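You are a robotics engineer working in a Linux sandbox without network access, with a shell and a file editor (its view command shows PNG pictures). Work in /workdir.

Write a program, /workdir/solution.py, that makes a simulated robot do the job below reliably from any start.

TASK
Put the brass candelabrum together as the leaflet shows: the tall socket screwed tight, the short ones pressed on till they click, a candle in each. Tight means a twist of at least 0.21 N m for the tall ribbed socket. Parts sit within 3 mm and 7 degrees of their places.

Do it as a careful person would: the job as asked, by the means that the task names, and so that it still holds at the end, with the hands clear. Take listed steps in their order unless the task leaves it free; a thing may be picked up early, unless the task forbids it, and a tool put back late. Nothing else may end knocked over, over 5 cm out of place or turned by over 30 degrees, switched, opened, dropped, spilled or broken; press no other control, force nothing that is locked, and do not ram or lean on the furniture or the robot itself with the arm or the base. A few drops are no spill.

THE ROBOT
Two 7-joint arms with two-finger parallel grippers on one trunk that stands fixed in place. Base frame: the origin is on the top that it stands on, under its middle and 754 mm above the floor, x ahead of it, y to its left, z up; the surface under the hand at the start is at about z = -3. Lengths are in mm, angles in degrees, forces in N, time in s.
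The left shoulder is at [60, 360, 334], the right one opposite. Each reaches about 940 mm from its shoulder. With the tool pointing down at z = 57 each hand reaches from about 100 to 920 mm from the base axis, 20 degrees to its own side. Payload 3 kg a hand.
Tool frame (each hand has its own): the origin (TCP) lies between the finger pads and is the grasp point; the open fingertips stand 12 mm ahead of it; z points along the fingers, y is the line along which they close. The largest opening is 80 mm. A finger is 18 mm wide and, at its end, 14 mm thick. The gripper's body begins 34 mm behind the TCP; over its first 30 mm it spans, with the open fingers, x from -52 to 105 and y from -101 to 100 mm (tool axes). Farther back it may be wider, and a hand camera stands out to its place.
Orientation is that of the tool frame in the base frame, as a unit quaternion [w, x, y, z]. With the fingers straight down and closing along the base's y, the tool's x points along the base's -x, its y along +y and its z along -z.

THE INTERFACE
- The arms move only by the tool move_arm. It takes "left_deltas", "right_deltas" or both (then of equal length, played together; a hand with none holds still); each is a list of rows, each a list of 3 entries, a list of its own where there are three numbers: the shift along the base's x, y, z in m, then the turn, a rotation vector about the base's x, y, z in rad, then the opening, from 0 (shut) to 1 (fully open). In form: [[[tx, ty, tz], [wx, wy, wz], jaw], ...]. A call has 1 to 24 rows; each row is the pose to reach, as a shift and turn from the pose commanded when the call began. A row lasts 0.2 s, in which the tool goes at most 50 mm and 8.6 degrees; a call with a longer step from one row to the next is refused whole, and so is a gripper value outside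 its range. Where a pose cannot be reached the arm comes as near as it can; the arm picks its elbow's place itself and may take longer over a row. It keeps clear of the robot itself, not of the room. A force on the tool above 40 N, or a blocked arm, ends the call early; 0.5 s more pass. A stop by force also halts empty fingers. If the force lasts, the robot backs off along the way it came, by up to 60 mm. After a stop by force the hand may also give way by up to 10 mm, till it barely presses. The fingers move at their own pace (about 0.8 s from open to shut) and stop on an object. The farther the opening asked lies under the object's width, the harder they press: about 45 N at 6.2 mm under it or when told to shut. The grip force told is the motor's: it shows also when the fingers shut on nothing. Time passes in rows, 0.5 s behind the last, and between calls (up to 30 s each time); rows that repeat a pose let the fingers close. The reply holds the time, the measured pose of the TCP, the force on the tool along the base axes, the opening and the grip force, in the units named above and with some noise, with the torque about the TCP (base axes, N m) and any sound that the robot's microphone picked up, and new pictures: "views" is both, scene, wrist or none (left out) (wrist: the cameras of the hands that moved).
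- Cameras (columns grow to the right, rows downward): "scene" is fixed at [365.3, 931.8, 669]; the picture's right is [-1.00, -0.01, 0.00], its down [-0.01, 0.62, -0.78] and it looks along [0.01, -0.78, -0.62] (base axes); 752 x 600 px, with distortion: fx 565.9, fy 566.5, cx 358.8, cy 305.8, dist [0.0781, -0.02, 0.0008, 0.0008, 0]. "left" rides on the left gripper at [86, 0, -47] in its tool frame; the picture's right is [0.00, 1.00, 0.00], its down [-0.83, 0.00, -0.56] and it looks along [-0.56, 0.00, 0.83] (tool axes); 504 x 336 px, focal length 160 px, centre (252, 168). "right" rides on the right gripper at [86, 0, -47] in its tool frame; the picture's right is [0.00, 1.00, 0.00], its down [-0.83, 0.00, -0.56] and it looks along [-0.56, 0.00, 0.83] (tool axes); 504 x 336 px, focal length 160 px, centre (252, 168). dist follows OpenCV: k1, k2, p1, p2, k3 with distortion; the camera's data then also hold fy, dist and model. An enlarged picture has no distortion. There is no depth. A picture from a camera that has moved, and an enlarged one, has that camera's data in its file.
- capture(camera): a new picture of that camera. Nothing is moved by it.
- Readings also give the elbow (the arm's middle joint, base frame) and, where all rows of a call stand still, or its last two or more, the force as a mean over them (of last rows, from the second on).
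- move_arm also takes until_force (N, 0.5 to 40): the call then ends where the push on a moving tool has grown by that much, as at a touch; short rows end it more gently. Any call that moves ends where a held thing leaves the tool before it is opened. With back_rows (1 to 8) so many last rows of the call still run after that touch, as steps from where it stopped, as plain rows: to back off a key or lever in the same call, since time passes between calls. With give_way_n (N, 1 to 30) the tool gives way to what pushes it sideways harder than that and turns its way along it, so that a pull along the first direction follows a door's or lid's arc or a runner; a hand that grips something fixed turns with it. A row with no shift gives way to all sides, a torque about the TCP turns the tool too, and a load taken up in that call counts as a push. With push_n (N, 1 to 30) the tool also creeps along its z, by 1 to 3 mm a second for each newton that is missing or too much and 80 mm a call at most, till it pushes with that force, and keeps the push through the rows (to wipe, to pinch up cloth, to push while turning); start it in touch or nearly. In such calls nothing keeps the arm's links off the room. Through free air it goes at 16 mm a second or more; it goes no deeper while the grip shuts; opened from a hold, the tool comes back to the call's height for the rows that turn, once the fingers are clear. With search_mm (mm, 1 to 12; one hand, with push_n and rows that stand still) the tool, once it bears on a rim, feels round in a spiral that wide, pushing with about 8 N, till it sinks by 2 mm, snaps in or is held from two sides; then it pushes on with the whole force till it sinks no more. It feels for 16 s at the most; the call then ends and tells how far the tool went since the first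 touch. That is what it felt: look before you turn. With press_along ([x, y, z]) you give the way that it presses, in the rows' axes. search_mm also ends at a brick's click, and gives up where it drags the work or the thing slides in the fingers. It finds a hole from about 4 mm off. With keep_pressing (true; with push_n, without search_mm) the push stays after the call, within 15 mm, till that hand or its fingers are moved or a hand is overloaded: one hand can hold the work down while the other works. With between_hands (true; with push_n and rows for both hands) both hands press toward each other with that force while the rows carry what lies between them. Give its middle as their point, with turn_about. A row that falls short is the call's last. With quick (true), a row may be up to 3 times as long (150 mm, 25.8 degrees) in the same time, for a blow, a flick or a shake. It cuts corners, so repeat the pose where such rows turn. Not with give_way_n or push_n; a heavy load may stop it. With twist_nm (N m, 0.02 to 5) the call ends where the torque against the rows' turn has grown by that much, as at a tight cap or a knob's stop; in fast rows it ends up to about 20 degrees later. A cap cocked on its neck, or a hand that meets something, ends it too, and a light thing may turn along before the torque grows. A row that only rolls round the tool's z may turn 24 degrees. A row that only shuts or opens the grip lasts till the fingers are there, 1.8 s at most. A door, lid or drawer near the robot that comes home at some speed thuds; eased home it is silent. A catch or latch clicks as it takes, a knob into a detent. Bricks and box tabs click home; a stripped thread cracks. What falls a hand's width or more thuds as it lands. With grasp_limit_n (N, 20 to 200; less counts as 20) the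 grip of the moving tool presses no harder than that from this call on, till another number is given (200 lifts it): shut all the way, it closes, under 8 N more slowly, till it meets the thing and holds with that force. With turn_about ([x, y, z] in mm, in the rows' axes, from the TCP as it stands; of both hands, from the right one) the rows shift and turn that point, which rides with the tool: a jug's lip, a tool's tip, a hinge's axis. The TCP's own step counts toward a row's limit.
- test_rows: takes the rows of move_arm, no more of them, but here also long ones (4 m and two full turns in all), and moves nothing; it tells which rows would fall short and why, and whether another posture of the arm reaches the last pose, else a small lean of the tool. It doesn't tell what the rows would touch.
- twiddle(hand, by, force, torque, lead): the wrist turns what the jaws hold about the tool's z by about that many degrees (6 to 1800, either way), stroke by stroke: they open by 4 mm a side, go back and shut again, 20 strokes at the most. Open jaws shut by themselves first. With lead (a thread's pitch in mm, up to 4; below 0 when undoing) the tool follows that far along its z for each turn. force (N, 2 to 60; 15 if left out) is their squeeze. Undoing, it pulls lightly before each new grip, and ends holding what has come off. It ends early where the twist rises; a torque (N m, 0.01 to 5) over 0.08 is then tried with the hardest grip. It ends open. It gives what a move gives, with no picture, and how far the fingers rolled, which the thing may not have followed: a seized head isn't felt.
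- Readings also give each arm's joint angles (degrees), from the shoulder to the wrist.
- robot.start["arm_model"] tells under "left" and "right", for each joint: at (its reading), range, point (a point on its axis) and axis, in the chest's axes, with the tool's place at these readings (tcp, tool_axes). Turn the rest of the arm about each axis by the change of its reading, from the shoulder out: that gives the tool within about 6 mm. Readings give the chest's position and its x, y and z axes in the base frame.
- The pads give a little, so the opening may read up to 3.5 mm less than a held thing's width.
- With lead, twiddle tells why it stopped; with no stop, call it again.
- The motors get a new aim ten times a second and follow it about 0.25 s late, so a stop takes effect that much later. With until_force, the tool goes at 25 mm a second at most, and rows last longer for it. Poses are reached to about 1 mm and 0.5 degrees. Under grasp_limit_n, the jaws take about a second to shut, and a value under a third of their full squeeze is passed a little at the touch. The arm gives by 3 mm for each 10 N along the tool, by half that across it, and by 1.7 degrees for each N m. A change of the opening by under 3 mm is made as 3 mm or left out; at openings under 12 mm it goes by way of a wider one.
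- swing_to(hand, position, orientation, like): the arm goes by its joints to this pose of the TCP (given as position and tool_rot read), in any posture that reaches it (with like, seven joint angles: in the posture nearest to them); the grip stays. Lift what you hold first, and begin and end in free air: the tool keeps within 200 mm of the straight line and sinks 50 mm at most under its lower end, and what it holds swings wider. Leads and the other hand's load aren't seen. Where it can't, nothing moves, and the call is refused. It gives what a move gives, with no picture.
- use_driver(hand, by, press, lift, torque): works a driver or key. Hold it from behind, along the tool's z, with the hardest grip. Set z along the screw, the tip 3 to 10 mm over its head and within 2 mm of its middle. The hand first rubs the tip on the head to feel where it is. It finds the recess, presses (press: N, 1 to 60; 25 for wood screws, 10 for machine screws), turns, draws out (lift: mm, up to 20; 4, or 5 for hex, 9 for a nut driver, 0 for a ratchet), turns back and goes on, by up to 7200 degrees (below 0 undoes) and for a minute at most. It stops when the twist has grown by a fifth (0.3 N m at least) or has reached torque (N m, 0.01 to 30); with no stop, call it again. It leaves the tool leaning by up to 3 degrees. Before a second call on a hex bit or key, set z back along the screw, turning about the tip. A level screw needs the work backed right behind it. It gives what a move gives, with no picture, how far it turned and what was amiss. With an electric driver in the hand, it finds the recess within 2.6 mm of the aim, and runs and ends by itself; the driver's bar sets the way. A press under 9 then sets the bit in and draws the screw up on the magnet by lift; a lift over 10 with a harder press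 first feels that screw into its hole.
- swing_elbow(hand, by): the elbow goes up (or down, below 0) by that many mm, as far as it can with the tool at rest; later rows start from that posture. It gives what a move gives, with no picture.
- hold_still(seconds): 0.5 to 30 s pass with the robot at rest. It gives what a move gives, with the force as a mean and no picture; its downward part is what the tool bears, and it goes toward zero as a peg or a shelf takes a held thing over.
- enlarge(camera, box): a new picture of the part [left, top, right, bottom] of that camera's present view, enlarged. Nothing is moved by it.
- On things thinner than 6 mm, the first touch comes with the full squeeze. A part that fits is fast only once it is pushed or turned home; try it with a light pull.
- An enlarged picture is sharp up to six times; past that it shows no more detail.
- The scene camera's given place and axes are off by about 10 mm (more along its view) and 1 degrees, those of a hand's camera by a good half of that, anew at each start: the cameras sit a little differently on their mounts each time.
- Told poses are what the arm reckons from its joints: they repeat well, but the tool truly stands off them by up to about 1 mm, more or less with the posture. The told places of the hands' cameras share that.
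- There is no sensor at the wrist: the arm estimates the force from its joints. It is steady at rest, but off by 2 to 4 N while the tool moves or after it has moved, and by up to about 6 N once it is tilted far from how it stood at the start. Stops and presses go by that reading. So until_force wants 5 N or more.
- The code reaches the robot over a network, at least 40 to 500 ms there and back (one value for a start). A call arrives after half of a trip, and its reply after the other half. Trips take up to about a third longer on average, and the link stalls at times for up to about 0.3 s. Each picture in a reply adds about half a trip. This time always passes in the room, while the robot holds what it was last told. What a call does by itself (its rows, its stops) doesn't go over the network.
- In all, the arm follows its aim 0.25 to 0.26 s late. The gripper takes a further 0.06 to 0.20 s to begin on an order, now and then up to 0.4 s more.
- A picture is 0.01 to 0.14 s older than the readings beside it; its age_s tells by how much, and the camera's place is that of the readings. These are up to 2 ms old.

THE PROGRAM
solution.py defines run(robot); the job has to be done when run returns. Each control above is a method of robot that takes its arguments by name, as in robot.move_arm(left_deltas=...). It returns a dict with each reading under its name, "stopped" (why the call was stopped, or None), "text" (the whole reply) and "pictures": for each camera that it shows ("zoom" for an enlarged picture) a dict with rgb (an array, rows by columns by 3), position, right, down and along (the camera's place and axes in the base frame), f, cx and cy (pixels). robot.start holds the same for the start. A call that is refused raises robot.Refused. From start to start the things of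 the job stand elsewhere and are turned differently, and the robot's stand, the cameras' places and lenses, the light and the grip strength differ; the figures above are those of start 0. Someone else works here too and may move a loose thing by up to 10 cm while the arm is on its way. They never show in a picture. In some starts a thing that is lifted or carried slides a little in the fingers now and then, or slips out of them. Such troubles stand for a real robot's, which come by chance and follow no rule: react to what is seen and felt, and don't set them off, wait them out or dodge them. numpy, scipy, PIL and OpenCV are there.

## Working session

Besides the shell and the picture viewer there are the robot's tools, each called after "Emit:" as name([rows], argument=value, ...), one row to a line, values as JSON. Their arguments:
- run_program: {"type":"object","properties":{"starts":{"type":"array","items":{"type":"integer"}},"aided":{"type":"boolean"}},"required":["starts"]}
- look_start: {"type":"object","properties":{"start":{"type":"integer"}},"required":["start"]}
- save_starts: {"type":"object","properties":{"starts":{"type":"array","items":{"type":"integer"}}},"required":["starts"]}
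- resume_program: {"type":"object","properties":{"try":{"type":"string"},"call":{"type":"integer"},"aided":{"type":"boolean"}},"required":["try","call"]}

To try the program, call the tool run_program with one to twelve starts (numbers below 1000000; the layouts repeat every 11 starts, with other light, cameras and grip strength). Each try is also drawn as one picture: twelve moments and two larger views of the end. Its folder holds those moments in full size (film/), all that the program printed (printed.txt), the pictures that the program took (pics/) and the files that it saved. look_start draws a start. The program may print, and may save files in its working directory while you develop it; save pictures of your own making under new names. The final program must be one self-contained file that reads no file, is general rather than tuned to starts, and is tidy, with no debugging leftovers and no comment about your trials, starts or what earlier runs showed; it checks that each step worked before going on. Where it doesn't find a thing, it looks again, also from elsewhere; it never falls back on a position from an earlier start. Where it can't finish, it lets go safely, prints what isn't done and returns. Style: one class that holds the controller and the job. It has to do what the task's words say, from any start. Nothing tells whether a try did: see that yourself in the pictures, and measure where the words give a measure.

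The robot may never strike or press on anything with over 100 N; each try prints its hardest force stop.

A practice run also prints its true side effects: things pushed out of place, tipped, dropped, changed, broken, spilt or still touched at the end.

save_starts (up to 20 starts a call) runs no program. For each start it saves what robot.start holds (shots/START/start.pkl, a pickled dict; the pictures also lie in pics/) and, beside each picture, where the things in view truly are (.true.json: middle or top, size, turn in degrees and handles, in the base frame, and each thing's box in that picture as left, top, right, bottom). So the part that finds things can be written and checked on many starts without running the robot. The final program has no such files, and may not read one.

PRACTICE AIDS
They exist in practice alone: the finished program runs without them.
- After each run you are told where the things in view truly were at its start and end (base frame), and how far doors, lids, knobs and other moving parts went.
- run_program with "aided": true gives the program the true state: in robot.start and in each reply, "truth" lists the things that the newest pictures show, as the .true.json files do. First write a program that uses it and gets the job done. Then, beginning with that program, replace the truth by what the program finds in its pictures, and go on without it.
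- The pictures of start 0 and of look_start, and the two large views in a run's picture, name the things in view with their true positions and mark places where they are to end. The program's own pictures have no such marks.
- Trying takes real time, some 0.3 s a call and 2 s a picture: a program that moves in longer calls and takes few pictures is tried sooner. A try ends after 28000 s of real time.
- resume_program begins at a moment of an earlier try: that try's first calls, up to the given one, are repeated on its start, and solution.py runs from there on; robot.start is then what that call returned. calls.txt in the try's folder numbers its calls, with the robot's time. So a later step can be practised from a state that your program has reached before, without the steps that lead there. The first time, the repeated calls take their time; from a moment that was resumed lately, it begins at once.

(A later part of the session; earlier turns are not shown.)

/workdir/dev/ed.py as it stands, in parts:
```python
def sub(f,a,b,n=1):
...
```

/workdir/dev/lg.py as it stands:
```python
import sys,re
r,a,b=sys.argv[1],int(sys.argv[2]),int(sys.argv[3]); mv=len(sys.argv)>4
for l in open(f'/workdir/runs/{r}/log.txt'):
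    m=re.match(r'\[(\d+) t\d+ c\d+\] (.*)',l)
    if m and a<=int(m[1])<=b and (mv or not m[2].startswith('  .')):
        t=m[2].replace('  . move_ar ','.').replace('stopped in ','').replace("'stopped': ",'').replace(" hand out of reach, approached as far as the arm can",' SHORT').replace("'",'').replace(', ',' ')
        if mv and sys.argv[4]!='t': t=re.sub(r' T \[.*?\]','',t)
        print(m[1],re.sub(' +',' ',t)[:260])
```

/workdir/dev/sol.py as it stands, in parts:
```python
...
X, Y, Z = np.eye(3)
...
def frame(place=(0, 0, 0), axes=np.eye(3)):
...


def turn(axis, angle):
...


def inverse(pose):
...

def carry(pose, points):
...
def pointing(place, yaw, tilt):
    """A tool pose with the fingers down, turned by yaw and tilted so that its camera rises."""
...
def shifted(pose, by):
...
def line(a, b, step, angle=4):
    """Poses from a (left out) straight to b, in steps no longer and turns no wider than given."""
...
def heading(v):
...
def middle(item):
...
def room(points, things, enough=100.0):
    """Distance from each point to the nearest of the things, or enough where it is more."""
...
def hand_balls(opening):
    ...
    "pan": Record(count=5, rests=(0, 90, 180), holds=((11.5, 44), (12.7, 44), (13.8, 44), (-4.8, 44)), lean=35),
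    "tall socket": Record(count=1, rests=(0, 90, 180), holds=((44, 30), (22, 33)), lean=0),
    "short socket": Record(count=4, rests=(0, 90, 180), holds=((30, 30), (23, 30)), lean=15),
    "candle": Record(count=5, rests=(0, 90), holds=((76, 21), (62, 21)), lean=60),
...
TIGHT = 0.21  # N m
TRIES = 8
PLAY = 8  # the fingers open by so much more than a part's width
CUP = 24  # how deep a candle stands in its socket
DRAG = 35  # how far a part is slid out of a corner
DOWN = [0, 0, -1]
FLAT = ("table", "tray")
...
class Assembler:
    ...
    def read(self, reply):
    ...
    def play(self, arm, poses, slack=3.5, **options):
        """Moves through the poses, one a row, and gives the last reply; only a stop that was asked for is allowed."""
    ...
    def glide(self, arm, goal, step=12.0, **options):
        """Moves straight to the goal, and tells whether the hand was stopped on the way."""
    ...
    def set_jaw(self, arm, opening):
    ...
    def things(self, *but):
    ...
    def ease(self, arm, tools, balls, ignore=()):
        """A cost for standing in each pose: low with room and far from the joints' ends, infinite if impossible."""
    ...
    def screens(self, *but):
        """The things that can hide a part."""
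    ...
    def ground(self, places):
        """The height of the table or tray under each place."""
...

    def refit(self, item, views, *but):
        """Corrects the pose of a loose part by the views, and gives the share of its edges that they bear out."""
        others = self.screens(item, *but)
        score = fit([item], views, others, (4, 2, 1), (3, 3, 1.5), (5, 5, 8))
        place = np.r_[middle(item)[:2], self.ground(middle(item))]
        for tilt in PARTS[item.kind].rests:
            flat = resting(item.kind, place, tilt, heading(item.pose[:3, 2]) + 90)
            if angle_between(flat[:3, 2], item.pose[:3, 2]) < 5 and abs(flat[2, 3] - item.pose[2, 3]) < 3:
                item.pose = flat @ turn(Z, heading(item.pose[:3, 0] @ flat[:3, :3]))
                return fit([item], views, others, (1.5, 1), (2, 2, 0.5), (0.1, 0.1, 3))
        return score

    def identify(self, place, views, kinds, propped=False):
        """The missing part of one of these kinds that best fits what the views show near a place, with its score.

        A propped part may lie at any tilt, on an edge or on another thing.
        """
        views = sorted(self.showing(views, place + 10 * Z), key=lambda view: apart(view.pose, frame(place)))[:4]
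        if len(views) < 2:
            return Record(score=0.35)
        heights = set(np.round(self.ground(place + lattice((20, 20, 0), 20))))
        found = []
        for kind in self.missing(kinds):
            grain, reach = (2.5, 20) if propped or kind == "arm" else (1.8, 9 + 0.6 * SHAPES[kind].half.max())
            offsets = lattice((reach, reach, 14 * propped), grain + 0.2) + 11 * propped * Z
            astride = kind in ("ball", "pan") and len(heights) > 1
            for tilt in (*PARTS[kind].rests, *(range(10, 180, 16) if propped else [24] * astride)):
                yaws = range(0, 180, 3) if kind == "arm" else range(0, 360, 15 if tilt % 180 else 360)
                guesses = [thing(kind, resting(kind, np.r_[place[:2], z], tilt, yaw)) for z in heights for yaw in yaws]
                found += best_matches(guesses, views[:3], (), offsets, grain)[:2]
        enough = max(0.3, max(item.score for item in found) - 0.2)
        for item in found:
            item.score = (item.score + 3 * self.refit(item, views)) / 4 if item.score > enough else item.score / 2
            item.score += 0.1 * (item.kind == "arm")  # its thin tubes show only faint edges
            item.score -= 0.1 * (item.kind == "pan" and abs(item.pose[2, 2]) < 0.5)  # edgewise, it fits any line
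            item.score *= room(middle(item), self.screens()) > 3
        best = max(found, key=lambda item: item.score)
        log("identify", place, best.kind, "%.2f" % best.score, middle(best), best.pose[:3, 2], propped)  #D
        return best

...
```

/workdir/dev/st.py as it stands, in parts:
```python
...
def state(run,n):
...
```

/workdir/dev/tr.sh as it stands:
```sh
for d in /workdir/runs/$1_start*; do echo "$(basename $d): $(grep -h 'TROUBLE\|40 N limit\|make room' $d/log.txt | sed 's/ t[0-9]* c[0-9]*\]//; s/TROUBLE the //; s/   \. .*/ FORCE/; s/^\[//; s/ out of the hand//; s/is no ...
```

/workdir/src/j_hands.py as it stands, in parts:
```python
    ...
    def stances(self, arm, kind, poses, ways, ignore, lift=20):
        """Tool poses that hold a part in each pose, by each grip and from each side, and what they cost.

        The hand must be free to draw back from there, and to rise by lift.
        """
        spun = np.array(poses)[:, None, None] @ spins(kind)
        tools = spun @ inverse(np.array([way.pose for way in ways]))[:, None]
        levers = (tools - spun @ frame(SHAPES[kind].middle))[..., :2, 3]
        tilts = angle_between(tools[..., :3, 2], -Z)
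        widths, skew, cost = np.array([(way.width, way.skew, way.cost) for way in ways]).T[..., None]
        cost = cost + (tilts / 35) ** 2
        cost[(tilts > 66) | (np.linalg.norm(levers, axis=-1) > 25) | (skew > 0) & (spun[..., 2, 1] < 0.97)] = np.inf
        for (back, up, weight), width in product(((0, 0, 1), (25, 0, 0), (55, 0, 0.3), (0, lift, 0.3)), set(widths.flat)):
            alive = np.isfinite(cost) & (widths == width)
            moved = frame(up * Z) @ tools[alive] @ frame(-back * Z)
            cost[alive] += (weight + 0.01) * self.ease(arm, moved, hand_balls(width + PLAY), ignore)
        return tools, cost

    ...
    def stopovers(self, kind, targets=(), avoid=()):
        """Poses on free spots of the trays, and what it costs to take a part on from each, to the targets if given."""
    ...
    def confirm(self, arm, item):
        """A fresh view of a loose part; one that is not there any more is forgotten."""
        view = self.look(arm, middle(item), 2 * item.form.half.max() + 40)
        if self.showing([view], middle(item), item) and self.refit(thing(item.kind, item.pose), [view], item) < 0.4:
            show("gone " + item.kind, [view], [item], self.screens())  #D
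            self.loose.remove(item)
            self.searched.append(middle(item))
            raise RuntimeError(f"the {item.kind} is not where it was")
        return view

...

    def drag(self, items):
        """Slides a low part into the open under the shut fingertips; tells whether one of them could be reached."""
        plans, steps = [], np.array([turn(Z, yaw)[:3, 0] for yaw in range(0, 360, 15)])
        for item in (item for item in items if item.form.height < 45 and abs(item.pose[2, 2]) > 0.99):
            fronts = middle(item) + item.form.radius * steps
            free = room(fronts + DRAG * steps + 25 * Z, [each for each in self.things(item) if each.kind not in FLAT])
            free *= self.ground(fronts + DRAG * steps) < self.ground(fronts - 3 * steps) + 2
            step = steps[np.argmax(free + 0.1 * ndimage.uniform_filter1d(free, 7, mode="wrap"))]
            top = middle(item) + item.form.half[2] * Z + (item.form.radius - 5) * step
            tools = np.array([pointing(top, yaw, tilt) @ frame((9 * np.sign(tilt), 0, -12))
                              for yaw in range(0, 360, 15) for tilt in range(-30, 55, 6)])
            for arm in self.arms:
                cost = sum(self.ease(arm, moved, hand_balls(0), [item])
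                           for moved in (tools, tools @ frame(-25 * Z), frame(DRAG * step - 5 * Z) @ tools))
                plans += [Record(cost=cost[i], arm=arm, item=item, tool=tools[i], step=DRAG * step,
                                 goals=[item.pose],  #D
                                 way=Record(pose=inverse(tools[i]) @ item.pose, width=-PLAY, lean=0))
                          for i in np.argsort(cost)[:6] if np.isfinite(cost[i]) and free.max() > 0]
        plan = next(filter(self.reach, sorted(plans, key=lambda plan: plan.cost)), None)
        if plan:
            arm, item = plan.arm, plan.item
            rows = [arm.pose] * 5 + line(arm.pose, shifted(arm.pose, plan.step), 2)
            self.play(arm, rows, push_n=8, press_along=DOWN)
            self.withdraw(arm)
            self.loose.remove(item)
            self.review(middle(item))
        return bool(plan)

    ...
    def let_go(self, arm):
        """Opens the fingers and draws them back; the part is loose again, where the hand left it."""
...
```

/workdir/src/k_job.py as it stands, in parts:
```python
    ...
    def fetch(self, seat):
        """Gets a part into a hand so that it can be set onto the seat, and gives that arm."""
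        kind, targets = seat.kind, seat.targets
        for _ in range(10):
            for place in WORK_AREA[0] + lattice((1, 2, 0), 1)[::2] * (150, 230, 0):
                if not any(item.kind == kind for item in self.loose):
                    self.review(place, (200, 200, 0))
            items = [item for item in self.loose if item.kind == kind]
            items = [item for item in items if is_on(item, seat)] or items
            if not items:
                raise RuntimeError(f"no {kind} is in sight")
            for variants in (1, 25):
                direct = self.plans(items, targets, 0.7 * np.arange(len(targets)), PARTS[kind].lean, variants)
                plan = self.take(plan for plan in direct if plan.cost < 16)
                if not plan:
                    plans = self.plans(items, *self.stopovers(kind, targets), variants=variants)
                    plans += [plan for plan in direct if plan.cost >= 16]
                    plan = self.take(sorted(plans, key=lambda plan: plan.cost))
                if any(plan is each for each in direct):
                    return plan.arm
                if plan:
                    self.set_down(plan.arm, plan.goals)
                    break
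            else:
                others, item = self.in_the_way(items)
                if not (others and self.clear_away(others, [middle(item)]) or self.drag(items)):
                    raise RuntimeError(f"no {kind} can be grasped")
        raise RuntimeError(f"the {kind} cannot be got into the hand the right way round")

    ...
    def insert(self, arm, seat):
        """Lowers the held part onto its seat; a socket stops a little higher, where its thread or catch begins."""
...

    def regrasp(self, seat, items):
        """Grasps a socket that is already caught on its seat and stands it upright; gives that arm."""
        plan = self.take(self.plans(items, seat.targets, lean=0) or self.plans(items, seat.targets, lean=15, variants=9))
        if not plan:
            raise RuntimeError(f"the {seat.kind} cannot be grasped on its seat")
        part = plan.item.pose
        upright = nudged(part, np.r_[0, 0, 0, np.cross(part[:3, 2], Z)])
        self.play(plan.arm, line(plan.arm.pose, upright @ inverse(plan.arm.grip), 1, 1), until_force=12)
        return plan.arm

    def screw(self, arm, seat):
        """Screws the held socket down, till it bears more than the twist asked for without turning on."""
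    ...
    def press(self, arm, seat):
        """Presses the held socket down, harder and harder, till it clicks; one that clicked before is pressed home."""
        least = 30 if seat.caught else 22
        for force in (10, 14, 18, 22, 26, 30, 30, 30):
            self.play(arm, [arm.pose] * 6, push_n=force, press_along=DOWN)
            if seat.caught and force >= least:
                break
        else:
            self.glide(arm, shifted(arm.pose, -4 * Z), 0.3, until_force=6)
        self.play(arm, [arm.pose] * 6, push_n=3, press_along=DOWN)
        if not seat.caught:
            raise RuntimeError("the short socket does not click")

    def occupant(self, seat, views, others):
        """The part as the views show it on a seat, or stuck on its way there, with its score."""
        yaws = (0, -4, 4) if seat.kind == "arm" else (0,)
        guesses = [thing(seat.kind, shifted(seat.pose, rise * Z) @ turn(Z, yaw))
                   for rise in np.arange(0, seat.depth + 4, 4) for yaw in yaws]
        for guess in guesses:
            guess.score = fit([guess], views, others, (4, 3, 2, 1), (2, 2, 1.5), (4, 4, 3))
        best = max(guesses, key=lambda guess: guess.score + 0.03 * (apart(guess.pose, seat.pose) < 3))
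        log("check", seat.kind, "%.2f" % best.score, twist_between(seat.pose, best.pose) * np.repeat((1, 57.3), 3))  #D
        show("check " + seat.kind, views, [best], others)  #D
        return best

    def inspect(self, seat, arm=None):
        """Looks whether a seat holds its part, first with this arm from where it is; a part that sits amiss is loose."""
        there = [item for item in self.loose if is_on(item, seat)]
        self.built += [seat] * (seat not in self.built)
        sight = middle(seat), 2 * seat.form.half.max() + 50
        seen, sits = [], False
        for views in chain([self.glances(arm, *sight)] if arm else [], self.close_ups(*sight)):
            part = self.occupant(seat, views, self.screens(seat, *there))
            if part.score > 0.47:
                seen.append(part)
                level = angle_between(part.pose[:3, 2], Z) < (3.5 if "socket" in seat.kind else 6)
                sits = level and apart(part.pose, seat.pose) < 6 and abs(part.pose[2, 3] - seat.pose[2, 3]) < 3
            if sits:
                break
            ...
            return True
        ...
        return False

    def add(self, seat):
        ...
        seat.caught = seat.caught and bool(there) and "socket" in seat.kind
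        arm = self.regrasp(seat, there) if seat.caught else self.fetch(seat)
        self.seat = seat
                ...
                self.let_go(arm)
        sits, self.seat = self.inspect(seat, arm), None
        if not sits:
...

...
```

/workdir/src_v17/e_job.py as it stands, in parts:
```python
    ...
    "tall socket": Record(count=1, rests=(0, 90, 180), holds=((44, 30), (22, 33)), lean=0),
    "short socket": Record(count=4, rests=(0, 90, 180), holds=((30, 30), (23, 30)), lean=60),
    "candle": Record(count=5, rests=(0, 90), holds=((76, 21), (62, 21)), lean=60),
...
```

```bash
cd /workdir && cp -r src src_v27 && cd dev && cat ed.py && python3 - <<'E'
from ed import sub
import re
sub('i_', "            item.score *= room(middle(item), self.screens()) > 3\n",
 "            item.score *= room(middle(item), self.screens() + self.trays) > item.form.half.min() - 4\n")
s=open('/workdir/src/k_job.py').read()
a=s.index('    def regrasp('); b=s.index('    def occupant(')
s=s[:a]+'''    def screw(self, seat, item):
        """Screws a socket down in strokes, slow ones near the end, till it is tight; gives the arm that did it."""
        plan = next(filter(self.reach, self.plans([item], seat.targets, lean=0)), None)
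        if not plan:
            raise RuntimeError("the tall socket cannot be reached on its seat")
        arm, model, stopped, seat.caught = plan.arm, plan.arm.model, False, True
        wound = (arm.joints[6] - model.range[6].mean()) * (model.axis[6] @ model.tool_axes[2]) > 0
        begin = pointing((*item.pose[:2, 3], arm.pose[2, 3]), heading(-arm.pose[:3, 0]) + STROKE * wound, 0)
        for gap in item.pose[2, 3] - seat.pose[2, 3] - LEAD * np.arange(30):
            self.play(arm, line(arm.pose, begin, 2, 8))
            self.set_jaw(arm, 0)
            tight = stopped and self.borne_twist(arm) > 1.2 * TIGHT
            if not tight:
                begin = shifted(begin, -LEAD * Z)
                stroke = line(arm.pose, begin @ turn(Z, STROKE), 1, 8 if gap > 2 else 1.35)
                stopped = self.play(arm, stroke, twist_nm=TIGHT)["stopped"]
            self.free_fingers(arm)
            if tight:
                return arm
        raise RuntimeError("the tall socket does not get tight")

    def borne_twist(self, arm):
        """Twists on in tiny steps, up to well over the twist asked for, and gives the most that the socket bore."""
        idle, borne = arm.torque[2], 0
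        for _ in range(8):
            if borne < 1.6 * TIGHT:
                self.play(arm, [arm.pose @ turn(Z, 0.35)] * 5)
                borne = max(borne, arm.torque[2] - idle)
        return borne

    def free_fingers(self, arm):
        """Opens the fingers; a pad that clings to the socket holds them back, and gives in to a light, steady pull."""
        self.set_jaw(arm, arm.opening + 10)
        for _ in range(60):
            if arm.opening < arm.jaw - 1:
                self.play(arm, [arm.pose] * 6, push_n=12, press_along=Z.tolist())

    def press(self, seat, item):
        """Presses on a socket's rim, harder and harder, till it clicks and is home; gives the arm that did it."""
        plans = self.touches(item, carry(item.pose, item.form.height * Z), (0, -6, 6, -12, 12), 0 * Z)
        plan = next(filter(self.reach, sorted(plans, key=lambda plan: plan.cost + abs(plan.way.lean))), None)
        if not plan:
            raise RuntimeError("the short socket cannot be reached on its seat")
        arm, least = plan.arm, 30 if seat.caught else 22
        self.glide(arm, frame(arm.pose[:3, 3] - 3 * Z, plan.tool[:3, :3]), 0.7, until_force=5)
        for force in (10, 14, 18, 22, 26, 30, 30, 30):
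            self.play(arm, [arm.pose] * 6, push_n=force, press_along=DOWN)
            if seat.caught and force >= least:
                break
        else:
            self.glide(arm, shifted(arm.pose, -4 * Z), 0.3, until_force=5)
        self.play(arm, [arm.pose] * 6, push_n=3, press_along=DOWN)
        self.glide(arm, shifted(arm.pose, 20 * Z), 5)
        if not seat.caught:
            raise RuntimeError("the short socket does not click")
        return arm

'''+s[b:]
a=s.index('        arm = self.regrasp(seat, there)'); b=s.index('        sits, self.seat = self.inspect')
s=s[:a]+'''        if not seat.caught:
            arm, self.seat = self.fetch(seat), seat
            self.insert(arm, seat)
            there = [self.let_go(arm)]
        if "socket" in seat.kind:
            self.seat = seat
            arm, seat.fast = (self.screw if seat.kind == "tall socket" else self.press)(seat, there[0]), True
'''+s[b:]
open('/workdir/src/k_job.py','w').write(s)
sub('k_','''                    raise RuntimeError(f"no {kind} can be grasped")''','''                    self.forget(*items)
                    raise RuntimeError(f"no {kind} can be grasped")''')
sub('k_','"""Looks whether a seat holds its part, first with this arm from where it is; a part that sits amiss is loose."""','"""Looks whether a seat holds its part, first with this arm from where it is; one that sits amiss is loose."""')
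sub('j_','''            self.loose.remove(item)
            self.searched.append(middle(item))
''','''            self.forget(item)
''')
sub('i_','''    def refit(self''','''    def forget(self, *items):
        """Drops loose parts from what is known; to be believed again they have to show more clearly."""
        self.loose = [item for item in self.loose if item not in items]
        self.searched += [middle(item) for item in items]

    def refit(self''')
s=open('/workdir/src/j_hands.py').read()
a=s.index('    def drag('); b=s.index('        plan = next(filter(self.reach, sorted(plans')
s=s[:a]+'''    def touches(self, item, point, tilts, step):
        """The ways to set the shut fingertips onto a point of a part, and to go on from there by a step."""
        angles = list(product(range(0, 360, 15), tilts))
        tools = np.array([pointing(point, yaw, tilt) @ frame((9 * np.sign(tilt), 0, -12)) for yaw, tilt in angles])
        for arm in self.arms:
            cost = sum(self.ease(arm, moved, hand_balls(0), [item])
                       for moved in (tools, tools @ frame(-25 * Z), frame(step - 5 * Z) @ tools))
            for i in np.argsort(cost)[:min(np.isfinite(cost).sum(), 30)]:
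                yield Record(cost=cost[i] + 3 * arm.resting, arm=arm, item=item, tool=tools[i], step=step,
                             goals=[item.pose],  #D
                             way=Record(pose=inverse(tools[i]) @ item.pose, width=-PLAY, lean=angles[i][1]))

    def drag(self, items):
        """Slides a low part into the open under the shut fingertips; tells whether one of them could be reached."""
        plans, steps = [], np.array([turn(Z, yaw)[:3, 0] for yaw in range(0, 360, 15)])
        for item in items:
            axis = item.pose[:3, 2]
            lying = abs(axis[2]) < 0.2
            length, height = item.form.half[[2, 1] if lying else [1, 2]]
            fronts = middle(item) + length * steps
            free = room(fronts + DRAG * steps + 25 * Z, [each for each in self.things(item) if each.kind not in FLAT])
            free *= self.ground(fronts + DRAG * steps) < self.ground(fronts - 3 * steps) + 2
            free *= np.abs(steps @ axis) > 0.93 if lying else abs(axis[2]) > 0.99  # sideways it would roll
            if height < 21 and free.max() > 0:
                step = steps[np.argmax(free + 0.1 * ndimage.uniform_filter1d(free, 7, mode="wrap"))]
                top = middle(item) + height * Z + (5 if lying else length - 5) * step
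                plans += self.touches(item, top, range(-30, 55, 6), DRAG * step)
'''+s[b:]
s=s.replace('''        for (back, up, weight), width in product(((0, 0, 1), (25, 0, 0), (55, 0, 0.3), (0, lift, 0.3)), set(widths.flat)):
''','''        moves = (0, 0, 1), (25, 0, 0), (55, 0, 0.3), (0, lift, 0.3)
        for (back, up, weight), width in product(moves, set(widths.flat)):
''')
open('/workdir/src/j_hands.py','w').write(s)
sub('e_','(22, 33)), lean=0)','(22, 33)), lean=60)')
sub('e_','(23, 30)), lean=15)','(23, 30)), lean=60)')
sub('e_','TRIES = 8\n','STROKE = 95  # how far the tall socket is turned with one grip\nLEAD = 1.25 * STROKE / 360  # and how far it sinks with that\nTRIES = 8\n')
E
cd .. && python3 build.py dev/dbg.py && cd dev && cat > q6.py <<'E'
from st import *
a=state('027_start23',1175); a.tried=[]
it=[i for i in a.loose if i.kind=='short socket'][0]
got=[]
def reach(p): got.append(p); return False
a.reach=reach
for k in range(4):
    del got[:]; a.drag([it]); print(middle(it),len(got),[(round(p.cost,1),p.arm.name,p.way.lean,p.step.round()) for p in got[:3]])
    if not got: break
    it.pose=shifted(it.pose,got[0].step)
    for v in (1,25): print('  ',v,[(round(p.cost,1),p.arm.name,p.way.lean) for p in a.plans([it],*a.stopovers(it.kind),variants=v)[:3]])
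E
python3 q6.py | sed 's/np.float64//g'
```

```text
def sub(f,a,b,n=1):
    f='/workdir/src/'+[x for x in __import__('os').listdir('/workdir/src') if x.startswith(f)][0]
    s=open(f).read(); assert a in s,(f,a); open(f,'w').write(s.replace(a,b) if n==0 else s.replace(a,b,n))
[  79.81 -230.51    6.67] 9 [((2.7), 'left', 54, array([-30.,  17.,   0.])), ((3.0), 'left', 48, array([-30.,  17.,   0.])), ((3.4), 'left', 54, array([-30.,  17.,   0.]))]
   1 [((23.7), 'left', 180), ((24.8), 'left', 180), ((25.8), 'left', 180)]
   25 [((23.3), 'left', 180), ((23.4), 'left', 180), ((23.4), 'left', 180)]
[  49.5  -213.01    6.67] 8 [((3.9), 'left', 54, array([-30.,  17.,   0.])), ((6.0), 'left', 48, array([-30.,  17.,   0.])), ((10.0), 'right', 48, array([-30.,  17.,   0.]))]
   1 [((25.6), 'left', 180), ((27.9), 'right', 180), ((32.3), 'right', 180)]
   25 [((19.5), 'right', 35), ((22.4), 'right', 45), ((22.6), 'right', 52)]
[  19.19 -195.51    6.67] 3 [((9.5), 'right', 48, array([-30.,  17.,   0.])), ((11.2), 'right', 42, array([-30.,  17.,   0.])), ((14.8), 'right', 36, array([-30.,  17.,   0.]))]
   1 [((18.7), 'right', 35), ((21.4), 'right', 45), ((21.6), 'right', 52)]
   25 [((15.7), 'right', 35), ((16.3), 'right', 45), ((19.5), 'right', 45)]
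[ -11.12 -178.01    6.67] 12 [((7.7), 'right', 54, array([-34.,   9.,   0.])), ((8.2), 'right', 48, array([-34.,   9.,   0.])), ((9.4), 'right', 42, array([-34.,   9.,   0.]))]
   1 [((20.9), 'right', 60), ((21.1), 'right', 52), ((21.9), 'right', 60)]
   25 [((18.7), 'right', 52), ((19.0), 'right', 52), ((19.0), 'right', 45)]
```

```bash
cd /workdir && python3 -m pyflakes solution.py 2>/dev/null | head; python3 -c "import ast;ast.parse(open('solution.py').read())"
```

```text
(no output)
```

Emit:
run_program(starts=[24,28])

```text
start 24: the program ran to its end; ended at 2525 s after 1559 calls; force stops 1, the hardest at 40 N; side effects: none; picture: runs/034_start24/film.png
truly, at the start (base frame, mm): candelabrum foot middle [226.0, -7.0, 87.0], turned 156.0 degrees; tall column middle [311.0, 377.0, 44.0], turned -95.0 degrees; brass ball middle [218.0, 454.0, 17.0], turned 176.0 degrees; curved arm middle [437.0, 266.0, 24.0], turned -95.0 degrees; curved arm middle [375.0, 271.0, 24.0], turned -95.0 degrees; drip pan middle [204.0, 222.0, 14.0], turned -122.0 degrees; short candle middle [393.0, -198.0, 59.0], turned -95.0 degrees; drip pan middle [303.0, 227.0, 14.0], turned -95.0 degrees; short candle middle [388.0, -250.0, 59.0], turned -95.0 degrees; drip pan middle [232.0, 363.0, 14.0], turned 169.0 degrees; short candle middle [384.0, -302.0, 59.0], turned -95.0 degrees; drip pan middle [278.0, 137.0, 11.0], turned -147.0 degrees; short candle middle [379.0, -354.0, 59.0], turned -95.0 degrees; drip pan middle [193.0, -250.0, 14.0], turned 73.0 degrees; short candle middle [375.0, -406.0, 59.0], turned -95.0 degrees; tall ribbed socket middle [328.0, -212.0, 26.0], turned -173.0 degrees
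truly, at the end (base frame, mm): candelabrum foot middle [226.0, -7.0, 87.0], turned 156.0 degrees; tall column middle [226.0, -7.0, 64.0], turned 1.0 degrees; brass ball middle [226.0, -7.0, 146.0], turned -11.0 degrees; curved arm middle [226.0, -7.0, 130.0], turned -114.0 degrees; curved arm middle [226.0, -7.0, 114.0], turned -24.0 degrees; drip pan middle [226.0, -8.0, 165.0], turned -22.0 degrees; short candle middle [135.0, 34.0, 184.0], turned -24.0 degrees; drip pan middle [135.0, 33.0, 119.0], turned -44.0 degrees; short candle middle [317.0, -47.0, 184.0], turned -54.0 degrees; drip pan middle [185.0, -99.0, 135.0], turned -156.0 degrees; short candle middle [185.0, -99.0, 200.0], turned -54.0 degrees; drip pan middle [266.0, 84.0, 135.0], turned -110.0 degrees; short candle middle [266.0, 84.0, 200.0], turned -84.0 degrees; drip pan middle [317.0, -47.0, 119.0], turned 140.0 degrees; short candle middle [226.0, -7.0, 246.0], turned 97.0 degrees; tall ribbed socket middle [226.0, -7.0, 192.0], turned -20.0 degrees

start 28: the program ran to its end; ended at 2294 s after 1511 calls; force stops 0; side effects: none; picture: runs/034_start28/film.png
truly, at the start (base frame, mm): candelabrum foot middle [230.0, 119.0, 80.0], turned -118.0 degrees; brass ball middle [261.0, 482.0, 17.0], turned -38.0 degrees; curved arm middle [397.0, 392.0, 17.0], turned -89.0 degrees; curved arm middle [335.0, 391.0, 17.0], turned -89.0 degrees; drip pan middle [267.0, 415.0, 7.0], turned -89.0 degrees; short candle middle [397.0, -74.0, 52.0], turned -89.0 degrees; drip pan middle [267.0, 340.0, 7.0], turned -89.0 degrees; short candle middle [398.0, -126.0, 52.0], turned -89.0 degrees; drip pan middle [197.0, 379.0, 7.0], turned -89.0 degrees; short candle middle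 [399.0, -178.0, 52.0], turned -89.0 degrees; drip pan middle [174.0, 292.0, 7.0], turned -154.0 degrees; short candle middle [399.0, -230.0, 52.0], turned -89.0 degrees; drip pan middle [207.0, -91.0, 7.0], turned -89.0 degrees; short candle middle [400.0, -282.0, 52.0], turned -89.0 degrees; tall ribbed socket middle [268.0, -110.0, 19.0], turned 121.0 degrees; short socket middle [330.0, -142.0, 17.0], turned -125.0 degrees
truly, at the end (base frame, mm): candelabrum foot middle [230.0, 119.0, 80.0], turned -118.0 degrees; tall column middle [230.0, 119.0, 57.0], turned 34.0 degrees; brass ball middle [230.0, 119.0, 139.0], turned -143.0 degrees; curved arm middle [230.0, 119.0, 107.0], turned -28.0 degrees; curved arm middle [230.0, 119.0, 123.0], turned -118.0 degrees; drip pan middle [183.0, 30.0, 129.0], turned -27.0 degrees; short candle middle [142.0, 166.0, 177.0], turned -28.0 degrees; drip pan middle [141.0, 166.0, 113.0], turned -73.0 degrees; short candle middle [318.0, 71.0, 177.0], turned -103.0 degrees; drip pan middle [276.0, 207.0, 129.0], turned -102.0 degrees; short candle middle [184.0, 30.0, 193.0], turned -118.0 degrees; drip pan middle [319.0, 71.0, 113.0], turned 165.0 degrees; short candle middle [276.0, 207.0, 193.0], turned -88.0 degrees; drip pan middle [230.0, 119.0, 159.0], turned -119.0 degrees; short candle middle [230.0, 119.0, 239.0], turned -44.0 degrees; tall ribbed socket middle [230.0, 119.0, 185.0], turned 0.0 degrees
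```

```bash
cd /workdir; sh dev/tr.sh 034
```

```text
034_start24: 275 TROUBLE stopped in row 1 (right hand): the force on the tool passed its limit at 40 N (the readings are from after the stop); the commanded pose is now the measured one;867 pan gone;1204 short socket gone; end [1559 t2525 c171] 
034_start28: 148 make room pan [174.41 291.41   7.36] inf;159 arm fell short of its goal;216 make room pan [174.06 290.79   7.22] inf; end [1511 t2294 c177] 
```

```bash
cd /workdir && python3 dev/lg.py 034_start24 258 277 m | cut -c1-200; echo; python3 dev/lg.py 034_start28 148 160 m | cut -c1-220; for s in 24 28; do grep -A1 "twist_nm" runs/034_start$s/log.txt | grep twist_nm | sed 's/  . move_ar//; s/{.twist_nm.: 0.21}//; s/\[ *[-0-9]* *[-0-9]* *[-0-9]* *[-0-9]* *[-0-9]* *[-0-9]* *\([-0-9]*\)\] \({\|$\)/j7 \1 \2/' | cut -c1-150 | awk 'NR<3||NR>11'; done
```

```text
258 .r 3 [204.9 222.1 22.5] F [0.4 0.9 1.9] o 43.2 25.9 [ 61 40 15 114 -19 29 -1] 
259 .r 3 [204.6 221.9 42.7] F [1.7 0.2 -1.7] o 43.2 25.8 [ 60 37 16 114 -18 31 -2] 
259 bring 2.0 [225.91 -6.52 174.78] [-0. 0. -1.] [ 0.36 -0.93 -0. ]
261 .r 11 [272.7 11.4 244.8] F [0.0 1.1 -1.2] o 43.2 26.2 [ 42 -14 18 147 6 46 -56] 
263 .r 6 {until_force: 12} [226.0 -6.9 200.4] F [1.4 0.8 -0.1] o 43.2 26.7 [ 48 -15 18 156 8 38 -52] 
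265 .r 3 [196.7 -18.3 199.3] F [0.4 -0.4 -1.0] o 43.2 25.9 [ 50 -19 20 160 10 38 -51] 
268 .r 7 [255.6 4.6 226.1] F [1.8 0.8 -1.5] o 43.2 26.1 [ 46 -14 16 151 6 43 -54] 
270 .r 4 [225.7 -6.7 200.3] F [-0.5 -0.8 1.6] o 43.2 26.1 [ 48 -15 18 156 8 38 -52] 
271 grip [0.83 0.79 0.79] [-0.66 0.03 0.09 -0.06 -0.05 0. ]
271 aim 0.72 [-0.51 -0.62 -0.19]
271 aim 0.77 [-0. -0.35 -0.25]
272 .r 2 [225.8 -7.7 194.4] F [-0.5 1.0 2.2] o 43.2 26.6 [ 48 -14 18 157 8 37 -52] 
273 .r 4 [225.9 -7.4 191.4] F [-1.1 -0.8 1.5] o 43.2 26.0 [ 47 -14 18 157 7 36 -52] 
273 off [ 0.11 0.22 16.79 0.08 -0. 0.12]
274 .r 9 {until_force: 7} [225.6 -7.9 174.6] F [-1.2 1.3 2.4] o 43.2 26.0 [ 47 -11 19 158 7 33 -52] {row 9 (right hand): touch}
274 end [-0.19 -0.28 -0.01 0.08 -0. 0.12]
275 .r 3 [225.9 -7.5 175.0] F [-1.0 0.0 1.3] o 46.1 0.0 [ 47 -11 19 158 6 33 -51] {row 1 (right hand): the force on the tool passed its limit at 40 N (the readings are from after the stop) heard: thud
275 TROUBLE row 1 (right hand): the force on the tool passed its limit at 40 N (the readings are from after the stop); the commanded pose is now the measured one
275 ===== trouble
276 .r 3 [226.3 -7.3 194.5] F [1.1 -0.1 -0.9] o 51.8 0.2 [ 48 -14 18 157 7 37 -52] 

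148 .l 3 [260.2 102.6 117.2] F [-0.8 1.1 -0.8] o 40.3 0.1 [ 34 17 11 135 10 78 10] 
148 check column 0.76 [ 0.05 0.08 -0.78 0.09 0.02 -0. ]
148 make room pan [174.41 291.41 7.36] inf
148 plan pan right 19.6 [176.77 287.36 19.66] z [-0.25 0.43 -0.87] x [ 0.44 -0.75 -0.49] lean 35 to [ 193.74 -180.45 3.15] [0. 0. 1.]
150 .l 23 [429.3 660.1 419.4] F [0.5 -0.8 -0.1] o 40.3 0.1 [ -8 -17 -28 122 -8 74 8] 
150 plan pan right 19.8 [176.77 287.36 20.86] z [-0.25 0.43 -0.87] x [ 0.44 -0.75 -0.49] lean 35 to [ 193.74 -180.45 3.15] [0. 0. 1.]
150 plan pan right 19.9 [176.77 287.36 21.96] z [-0.25 0.43 -0.87] x [ 0.44 -0.75 -0.49] lean 35 to [ 193.74 -180.45 3.15] [0. 0. 1.]
150 plan pan right 20.0 [175.64 286.89 19.66] z [-0.13 0.48 -0.87] x [ 0.23 -0.84 -0.49] lean 35 to [ 193.74 -180.45 3.15] [0. 0. 1.]
152 .r 24 [566.9 17.3 355.1] F [-0.5 -3.6 -2.2] o 52.1 0.0 [ 20 7 15 112 12 48 -33] 
153 .r 24 [232.3 267.9 83.9] F [-2.3 -2.5 0.7] o 52.1 0.0 [ 45 39 30 120 12 2 -52] 
154 .r 1 [232.7 268.2 77.5] F [-1.9 -2.2 0.3] o 52.1 0.1 [ 45 40 30 120 12 1 -52] 
156 .r 6 {until_force: 12} [178.2 276.6 38.1] F [0.4 -2.1 -0.5] o 52.1 0.3 [ 54 45 26 119 12 -5 -48] 
157 refit [-1.59 1.83 -0.33 -0.13 0. -0. ]
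158 .r 1 [177.0 278.2 37.9] F [-0.3 -3.9 0.0] o 52.1 0.0 [ 54 45 26 118 12 -5 -49] 
159 .r 6 {until_force: 8} [174.8 286.5 24.0] F [-1.1 -2.8 0.7] o 52.1 0.0 [ 56 47 25 116 12 -5 -48] {right SHORT: "row 6 (row 6: the arm would meet the robots body; short by 5.0 mm and 0.0 degrees)"}
159 TROUBLE the arm fell short of its goal
159 ===== trouble
160 .r 3 [177.3 277.3 41.3] F [-3.2 -2.2 -1.3] o 52.1 0.0 [ 54 44 26 119 12 -5 -48] 
[466 t678 c89]  l 12  [226.3, -6.9, 215.2] F [0.3, -0.9, 0.6] T [-0.02, 0.23, 0.23] o 29.4 25.7 j7 -30 
[470 t686 c89]  l 12  [225.8, -6.8, 214.7] F [-1.3, 0.3, 1.6] T [0.02, -0.01, 0.12] o 29.1 25.8 j7 53 {'stopped': 'stopped in row 3 (left hand): the t
[544 t836 c89]  l 24  [225.9, -6.3, 213.4] F [-0.3, 0.4, 3.2] T [0.03, -0.24, 0.24] o 29.1 26.0 j7 30 
[545 t842 c89]  l 24  [226.0, -6.2, 213.3] F [-0.2, 0.5, 3.6] T [0.02, -0.05, 0.2] o 29.1 26.6 j7 0 
[546 t848 c89]  l 23  [226.1, -6.3, 213.1] F [-1.6, 4.8, 7.3] T [0.07, -0.05, 0.15] o 29.1 25.8 j7 -30 
[550 t860 c89]  l 24  [226.4, -6.6, 209.8] F [1.1, 2.8, 0.4] T [0.14, -0.23, 0.19] o 29.4 26.2 j7 31 
[551 t868 c89]  l 24  [226.3, -6.6, 209.6] F [1.1, 1.6, -6.3] T [0.11, 0.03, 0.28] o 29.4 26.2 j7 0 
[552 t873 c89]  l 23  [226.3, -6.7, 209.6] F [0.4, 5.9, -9.2] T [-0.11, -0.38, 0.24] o 29.4 25.9 j7 -30 
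[556 t884 c89]  l 24  [225.9, -6.9, 216.5] F [-0.1, -1.3, 0.4] T [0.18, 0.11, 0.28] o 29.8 26.2 j7 54 {'stopped': 'stopped in row 7 (left hand): the t
[568 t908 c89]  l 24  [226.2, -6.9, 211.1] F [-0.2, 0.0, -0.3] T [-0.1, -0.15, 0.24] o 30.1 26.3 j7 28 
[569 t915 c89]  l 24  [226.1, -6.9, 210.9] F [0.3, -0.9, -4.1] T [-0.01, -0.13, 0.14] o 30.1 26.1 j7 -3 
[570 t922 c89]  l 21  [226.1, -6.8, 210.8] F [-1.0, -6.3, -6.0] T [0.3, -0.09, 0.18] o 30.1 26.3 j7 -30 
[574 t935 c89]  l 24  [227.1, -7.1, 213.4] F [0.3, -3.8, 2.5] T [0.03, -0.18, 0.35] o 29.8 26.2 j7 30 
[575 t940 c89]  l 24  [226.7, -7.5, 213.2] F [2.4, -6.1, 2.3] T [0.03, -0.12, 0.31] o 29.8 26.5 j7 -1 
[576 t946 c89]  l 23  [226.1, -7.7, 213.3] F [2.1, -3.6, 11.5] T [0.31, 0.16, 0.31] o 29.8 26.0 j7 -30 
[580 t955 c89]  l 24  [226.2, -6.7, 206.3] F [0.5, -0.2, 0.5] T [0.08, -0.11, 0.16] o 32.0 25.4 j7 55 {'stopped': 'stopped in row 6 (left hand): the t
[592 t979 c89]  l 24  [226.0, -6.4, 210.5] F [-3.5, 0.5, -0.2] T [0.13, -0.08, 0.13] o 29.1 26.4 j7 27 
[593 t987 c89]  l 24  [226.1, -6.3, 210.4] F [0.0, -1.3, 1.0] T [0.25, 0.08, 0.34] o 29.1 26.1 j7 1 {'stopped': 'stopped in row 22 (left hand): the to
[605 t1011 c89]  l 24  [226.2, -6.7, 209.7] F [1.3, -0.5, 1.3] T [0.24, -0.06, 0.24] o 29.4 26.2 j7 28 
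[606 t1018 c89]  l 24  [226.1, -6.7, 209.6] F [-0.2, -2.9, -1.3] T [0.07, -0.16, 0.07] o 29.4 25.8 j7 -3 
[607 t1022 c89]  l 21  [226.1, -6.7, 209.5] F [0.1, 0.8, 0.4] T [0.09, 0.04, 0.26] o 29.4 25.5 j7 -13 {'stopped': 'stopped in row 9 (left hand): the t
[619 t1048 c89]  l 24  [226.4, -6.9, 210.2] F [1.9, 0.7, -0.2] T [0.03, 0.0, 0.06] o 29.8 26.4 j7 28 
[620 t1049 c89]  l 24  [226.4, -6.9, 210.2] F [-0.3, -1.2, -0.1] T [0.16, -0.14, 0.27] o 29.8 25.6 j7 26 {'stopped': 'stopped in row 3 (left hand): th
[632 t1070 c89]  l 24  [226.6, -6.7, 209.8] F [1.2, -1.0, 0.1] T [0.22, -0.01, 0.37] o 29.1 25.4 j7 46 {'stopped': 'stopped in row 10 (left hand): the
[644 t1095 c89]  l 24  [226.5, -6.8, 209.5] F [0.2, 0.9, 1.1] T [-0.01, -0.12, 0.19] o 30.1 26.1 j7 28 
[645 t1102 c89]  l 24  [226.5, -7.0, 209.3] F [-0.6, -1.0, 3.7] T [0.42, -0.01, 0.36] o 30.1 25.9 j7 -3 
[646 t1108 c89]  l 21  [226.4, -7.0, 209.2] F [1.7, -0.5, 3.2] T [0.24, -0.06, 0.29] o 30.1 26.5 j7 -30 
[650 t1120 c89]  l 24  [225.8, -6.5, 209.0] F [0.2, -1.4, 1.6] T [0.12, -0.02, 0.16] o 30.1 26.0 j7 30 
[651 t1124 c89]  l 24  [225.8, -6.4, 209.0] F [1.4, -0.7, 1.1] T [0.15, -0.04, 0.51] o 30.1 26.2 j7 14 {'stopped': 'stopped in row 13 (left hand): the
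[663 t1147 c89]  l 24  [226.1, -6.7, 208.1] F [1.0, -0.3, 1.9] T [0.02, -0.09, 0.29] o 29.8 25.8 j7 44 {'stopped': 'stopped in row 13 (left hand): the
[675 t1172 c89]  l 24  [226.1, -6.6, 207.7] F [0.5, -1.1, -1.2] T [0.11, -0.07, 0.22] o 29.4 26.6 j7 28 
[676 t1178 c89]  l 24  [226.1, -6.6, 207.6] F [0.2, -1.2, -2.7] T [0.17, -0.24, 0.32] o 29.4 26.3 j7 -3 
[677 t1179 c89]  l 21  [226.2, -6.6, 207.6] F [-0.2, 0.5, 1.0] T [0.15, -0.15, 0.45] o 29.4 26.4 j7 -7 {'stopped': 'stopped in row 4 (left hand): the 
[689 t1206 c89]  l 24  [226.6, -6.8, 207.9] F [0.5, -0.6, 0.4] T [0.07, -0.1, 0.26] o 29.4 26.4 j7 28 
[690 t1209 c89]  l 24  [226.8, -7.4, 208.0] F [0.0, 0.3, 1.2] T [-0.1, -0.06, 0.26] o 30.1 26.1 j7 21 {'stopped': 'stopped in row 7 (left hand): the t
[702 t1231 c89]  l 24  [226.7, -6.8, 207.2] F [0.4, 0.7, 1.5] T [0.11, -0.23, 0.04] o 29.4 26.2 j7 48 {'stopped': 'stopped in row 11 (left hand): the 
[419 t573 c96]  r 12  [229.1, 119.4, 207.9] F [0.2, 3.8, -1.0] T [0.01, -0.03, -0.04] o 30.0 25.0 j7 -57 
[423 t580 c96]  r 12  [228.4, 118.9, 209.2] F [-1.1, -1.3, -1.7] T [0.05, -0.18, 0.09] o 29.4 25.0 j7 -135 {'stopped': 'stopped in row 3 (right hand):
[505 t731 c97]  r 24  [229.2, 118.9, 205.6] F [1.4, -1.9, -0.8] T [0.11, 0.04, 0.18] o 29.0 25.1 j7 -109 {'stopped': 'stopped in row 7 (right hand): t
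[517 t753 c97]  r 24  [229.3, 118.9, 205.1] F [-2.8, -2.2, -0.7] T [0.13, -0.38, -0.08] o 30.0 24.4 j7 -117 
[518 t756 c97]  r 24  [229.3, 118.9, 205.1] F [-1.8, -2.0, -1.0] T [0.21, -0.36, 0.04] o 30.0 25.2 j7 -107 {'stopped': 'stopped in row 9 (right hand):
[530 t775 c97]  r 24  [229.2, 118.7, 204.8] F [-0.9, -1.8, -1.0] T [0.05, -0.07, 0.11] o 29.4 25.1 j7 -144 {'stopped': 'stopped in row 4 (right hand):
[542 t797 c97]  r 24  [229.1, 118.9, 204.6] F [-1.5, -2.5, -0.9] T [0.21, -0.11, 0.1] o 29.4 24.6 j7 -122 {'stopped': 'stopped in row 21 (right hand):
[554 t819 c97]  r 24  [229.0, 118.9, 204.3] F [-0.8, -2.0, -0.9] T [0.1, -0.26, -0.01] o 29.4 24.8 j7 -117 
[555 t825 c97]  r 24  [229.0, 119.1, 204.2] F [-1.8, -3.2, -0.8] T [0.36, -0.05, 0.18] o 29.4 25.3 j7 -86 {'stopped': 'stopped in row 24 (right hand):
[567 t847 c97]  r 24  [229.3, 118.9, 203.7] F [-0.1, -2.2, -0.7] T [0.08, 0.0, 0.07] o 30.0 25.3 j7 -137 {'stopped': 'stopped in row 10 (right hand): 
[579 t868 c97]  r 24  [228.7, 118.8, 203.2] F [-1.3, -2.6, 0.3] T [0.24, -0.3, -0.06] o 29.7 24.4 j7 -117 
[580 t875 c97]  r 24  [228.7, 119.2, 203.1] F [-1.6, -0.3, -0.4] T [0.39, -0.04, 0.03] o 29.7 24.9 j7 -85 
[581 t878 c97]  r 21  [228.9, 119.4, 203.1] F [-2.6, -2.8, -0.7] T [0.28, -0.28, 0.27] o 29.7 24.4 j7 -70 {'stopped': 'stopped in row 12 (right hand):
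[593 t904 c97]  r 24  [229.3, 118.9, 202.8] F [-0.8, -1.7, -0.8] T [0.07, -0.12, 0.06] o 30.0 24.5 j7 -117 
[594 t909 c97]  r 24  [229.3, 119.2, 202.7] F [0.8, 1.1, -0.5] T [0.29, -0.17, -0.08] o 30.0 24.9 j7 -85 
[595 t911 c97]  r 21  [229.3, 119.2, 202.7] F [0.2, -3.5, -0.9] T [0.17, -0.09, 0.06] o 30.0 25.1 j7 -79 {'stopped': 'stopped in row 6 (right hand): t
[607 t934 c97]  r 24  [229.1, 118.8, 202.8] F [-1.5, -2.0, -0.1] T [0.01, -0.2, -0.22] o 29.0 24.7 j7 -117 
[608 t937 c97]  r 24  [229.2, 118.9, 202.8] F [-2.3, -2.7, -0.4] T [0.25, -0.28, -0.07] o 29.0 24.2 j7 -111 {'stopped': 'stopped in row 6 (right hand)
[620 t959 c97]  r 24  [229.2, 118.9, 202.4] F [-1.9, -2.7, -1.1] T [0.19, -0.16, -0.17] o 30.0 24.7 j7 -117 
[621 t961 c97]  r 24  [229.2, 119.0, 202.4] F [-1.3, -4.4, -1.0] T [0.32, -0.12, 0.02] o 30.0 24.9 j7 -109 {'stopped': 'stopped in row 7 (right hand):
[633 t984 c97]  r 24  [229.1, 118.7, 202.1] F [-2.0, -2.7, -0.9] T [0.22, -0.27, 0.11] o 29.7 25.1 j7 -117 
[634 t991 c97]  r 24  [229.1, 118.9, 202.0] F [-0.5, -3.2, -1.1] T [0.28, -0.37, -0.05] o 29.7 25.0 j7 -86 
[635 t993 c97]  r 21  [229.1, 119.0, 202.0] F [-0.7, -2.9, -1.4] T [0.09, 0.05, 0.07] o 29.7 24.7 j7 -79 {'stopped': 'stopped in row 5 (right hand): t
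[647 t1012 c97]  r 24  [229.2, 118.6, 201.7] F [-1.4, -3.6, 0.8] T [0.32, -0.04, 0.09] o 29.7 25.5 j7 -141 {'stopped': 'stopped in row 7 (right hand):
[659 t1034 c97]  r 24  [229.0, 118.7, 201.5] F [-1.9, -3.2, 0.3] T [0.26, -0.08, 0.01] o 30.0 25.3 j7 -116 
[660 t1040 c97]  r 24  [229.0, 119.0, 201.4] F [-0.6, -4.4, -0.8] T [0.31, -0.17, -0.05] o 30.0 24.9 j7 -85 
[661 t1048 c97]  r 21  [229.1, 119.1, 201.3] F [-2.4, -1.4, -1.6] T [0.35, -0.07, -0.03] o 30.0 25.2 j7 -57 
[665 t1060 c97]  r 24  [228.9, 118.9, 201.0] F [-0.8, -4.6, -0.5] T [0.46, -0.26, -0.12] o 29.7 24.6 j7 -120 
[666 t1062 c97]  r 24  [228.9, 119.0, 200.9] F [-2.6, -3.2, 0.0] T [0.27, -0.17, 0.1] o 29.7 25.1 j7 -110 {'stopped': 'stopped in row 8 (right hand): 
[678 t1086 c97]  r 24  [228.8, 118.9, 200.7] F [-0.8, -2.8, 0.0] T [0.11, 0.01, -0.01] o 29.4 25.1 j7 -116 
[679 t1087 c97]  r 24  [228.8, 119.0, 200.7] F [-1.8, -1.2, -1.1] T [0.09, -0.16, 0.1] o 29.4 25.0 j7 -111 {'stopped': 'stopped in row 5 (right hand):
[691 t1110 c97]  r 24  [228.7, 118.9, 200.6] F [-1.6, 0.7, 0.0] T [0.28, 0.11, -0.01] o 30.0 25.2 j7 -117 
[692 t1116 c97]  r 24  [228.8, 119.0, 200.4] F [-2.0, 0.1, -2.3] T [0.27, -0.18, 0.15] o 30.0 25.3 j7 -85 
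[693 t1121 c97]  r 21  [229.1, 119.2, 200.2] F [-5.0, 3.7, -1.4] T [0.03, -0.36, 0.14] o 30.0 25.1 j7 -57 
[697 t1135 c97]  r 24  [228.5, 118.5, 200.2] F [-6.2, -1.0, 1.6] T [0.3, -0.16, -0.04] o 29.7 24.3 j7 -119 
[698 t1140 c97]  r 24  [228.5, 118.8, 200.1] F [-2.3, -2.4, -1.3] T [0.25, -0.32, 0.05] o 29.7 25.4 j7 -99 {'stopped': 'stopped in row 16 (right hand)
[710 t1164 c97]  r 24  [228.8, 118.6, 200.0] F [-2.7, -3.5, -0.8] T [0.31, -0.22, -0.01] o 30.0 24.8 j7 -116 
[711 t1168 c97]  r 24  [228.8, 118.8, 199.8] F [-0.6, -3.1, -0.3] T [0.19, 0.0, 0.06] o 30.0 25.3 j7 -102 {'stopped': 'stopped in row 12 (right hand):
[723 t1190 c97]  r 24  [229.6, 118.6, 199.4] F [-1.4, -4.5, -1.2] T [0.39, -0.12, -0.06] o 29.4 25.1 j7 -126 {'stopped': 'stopped in row 18 (right han
```

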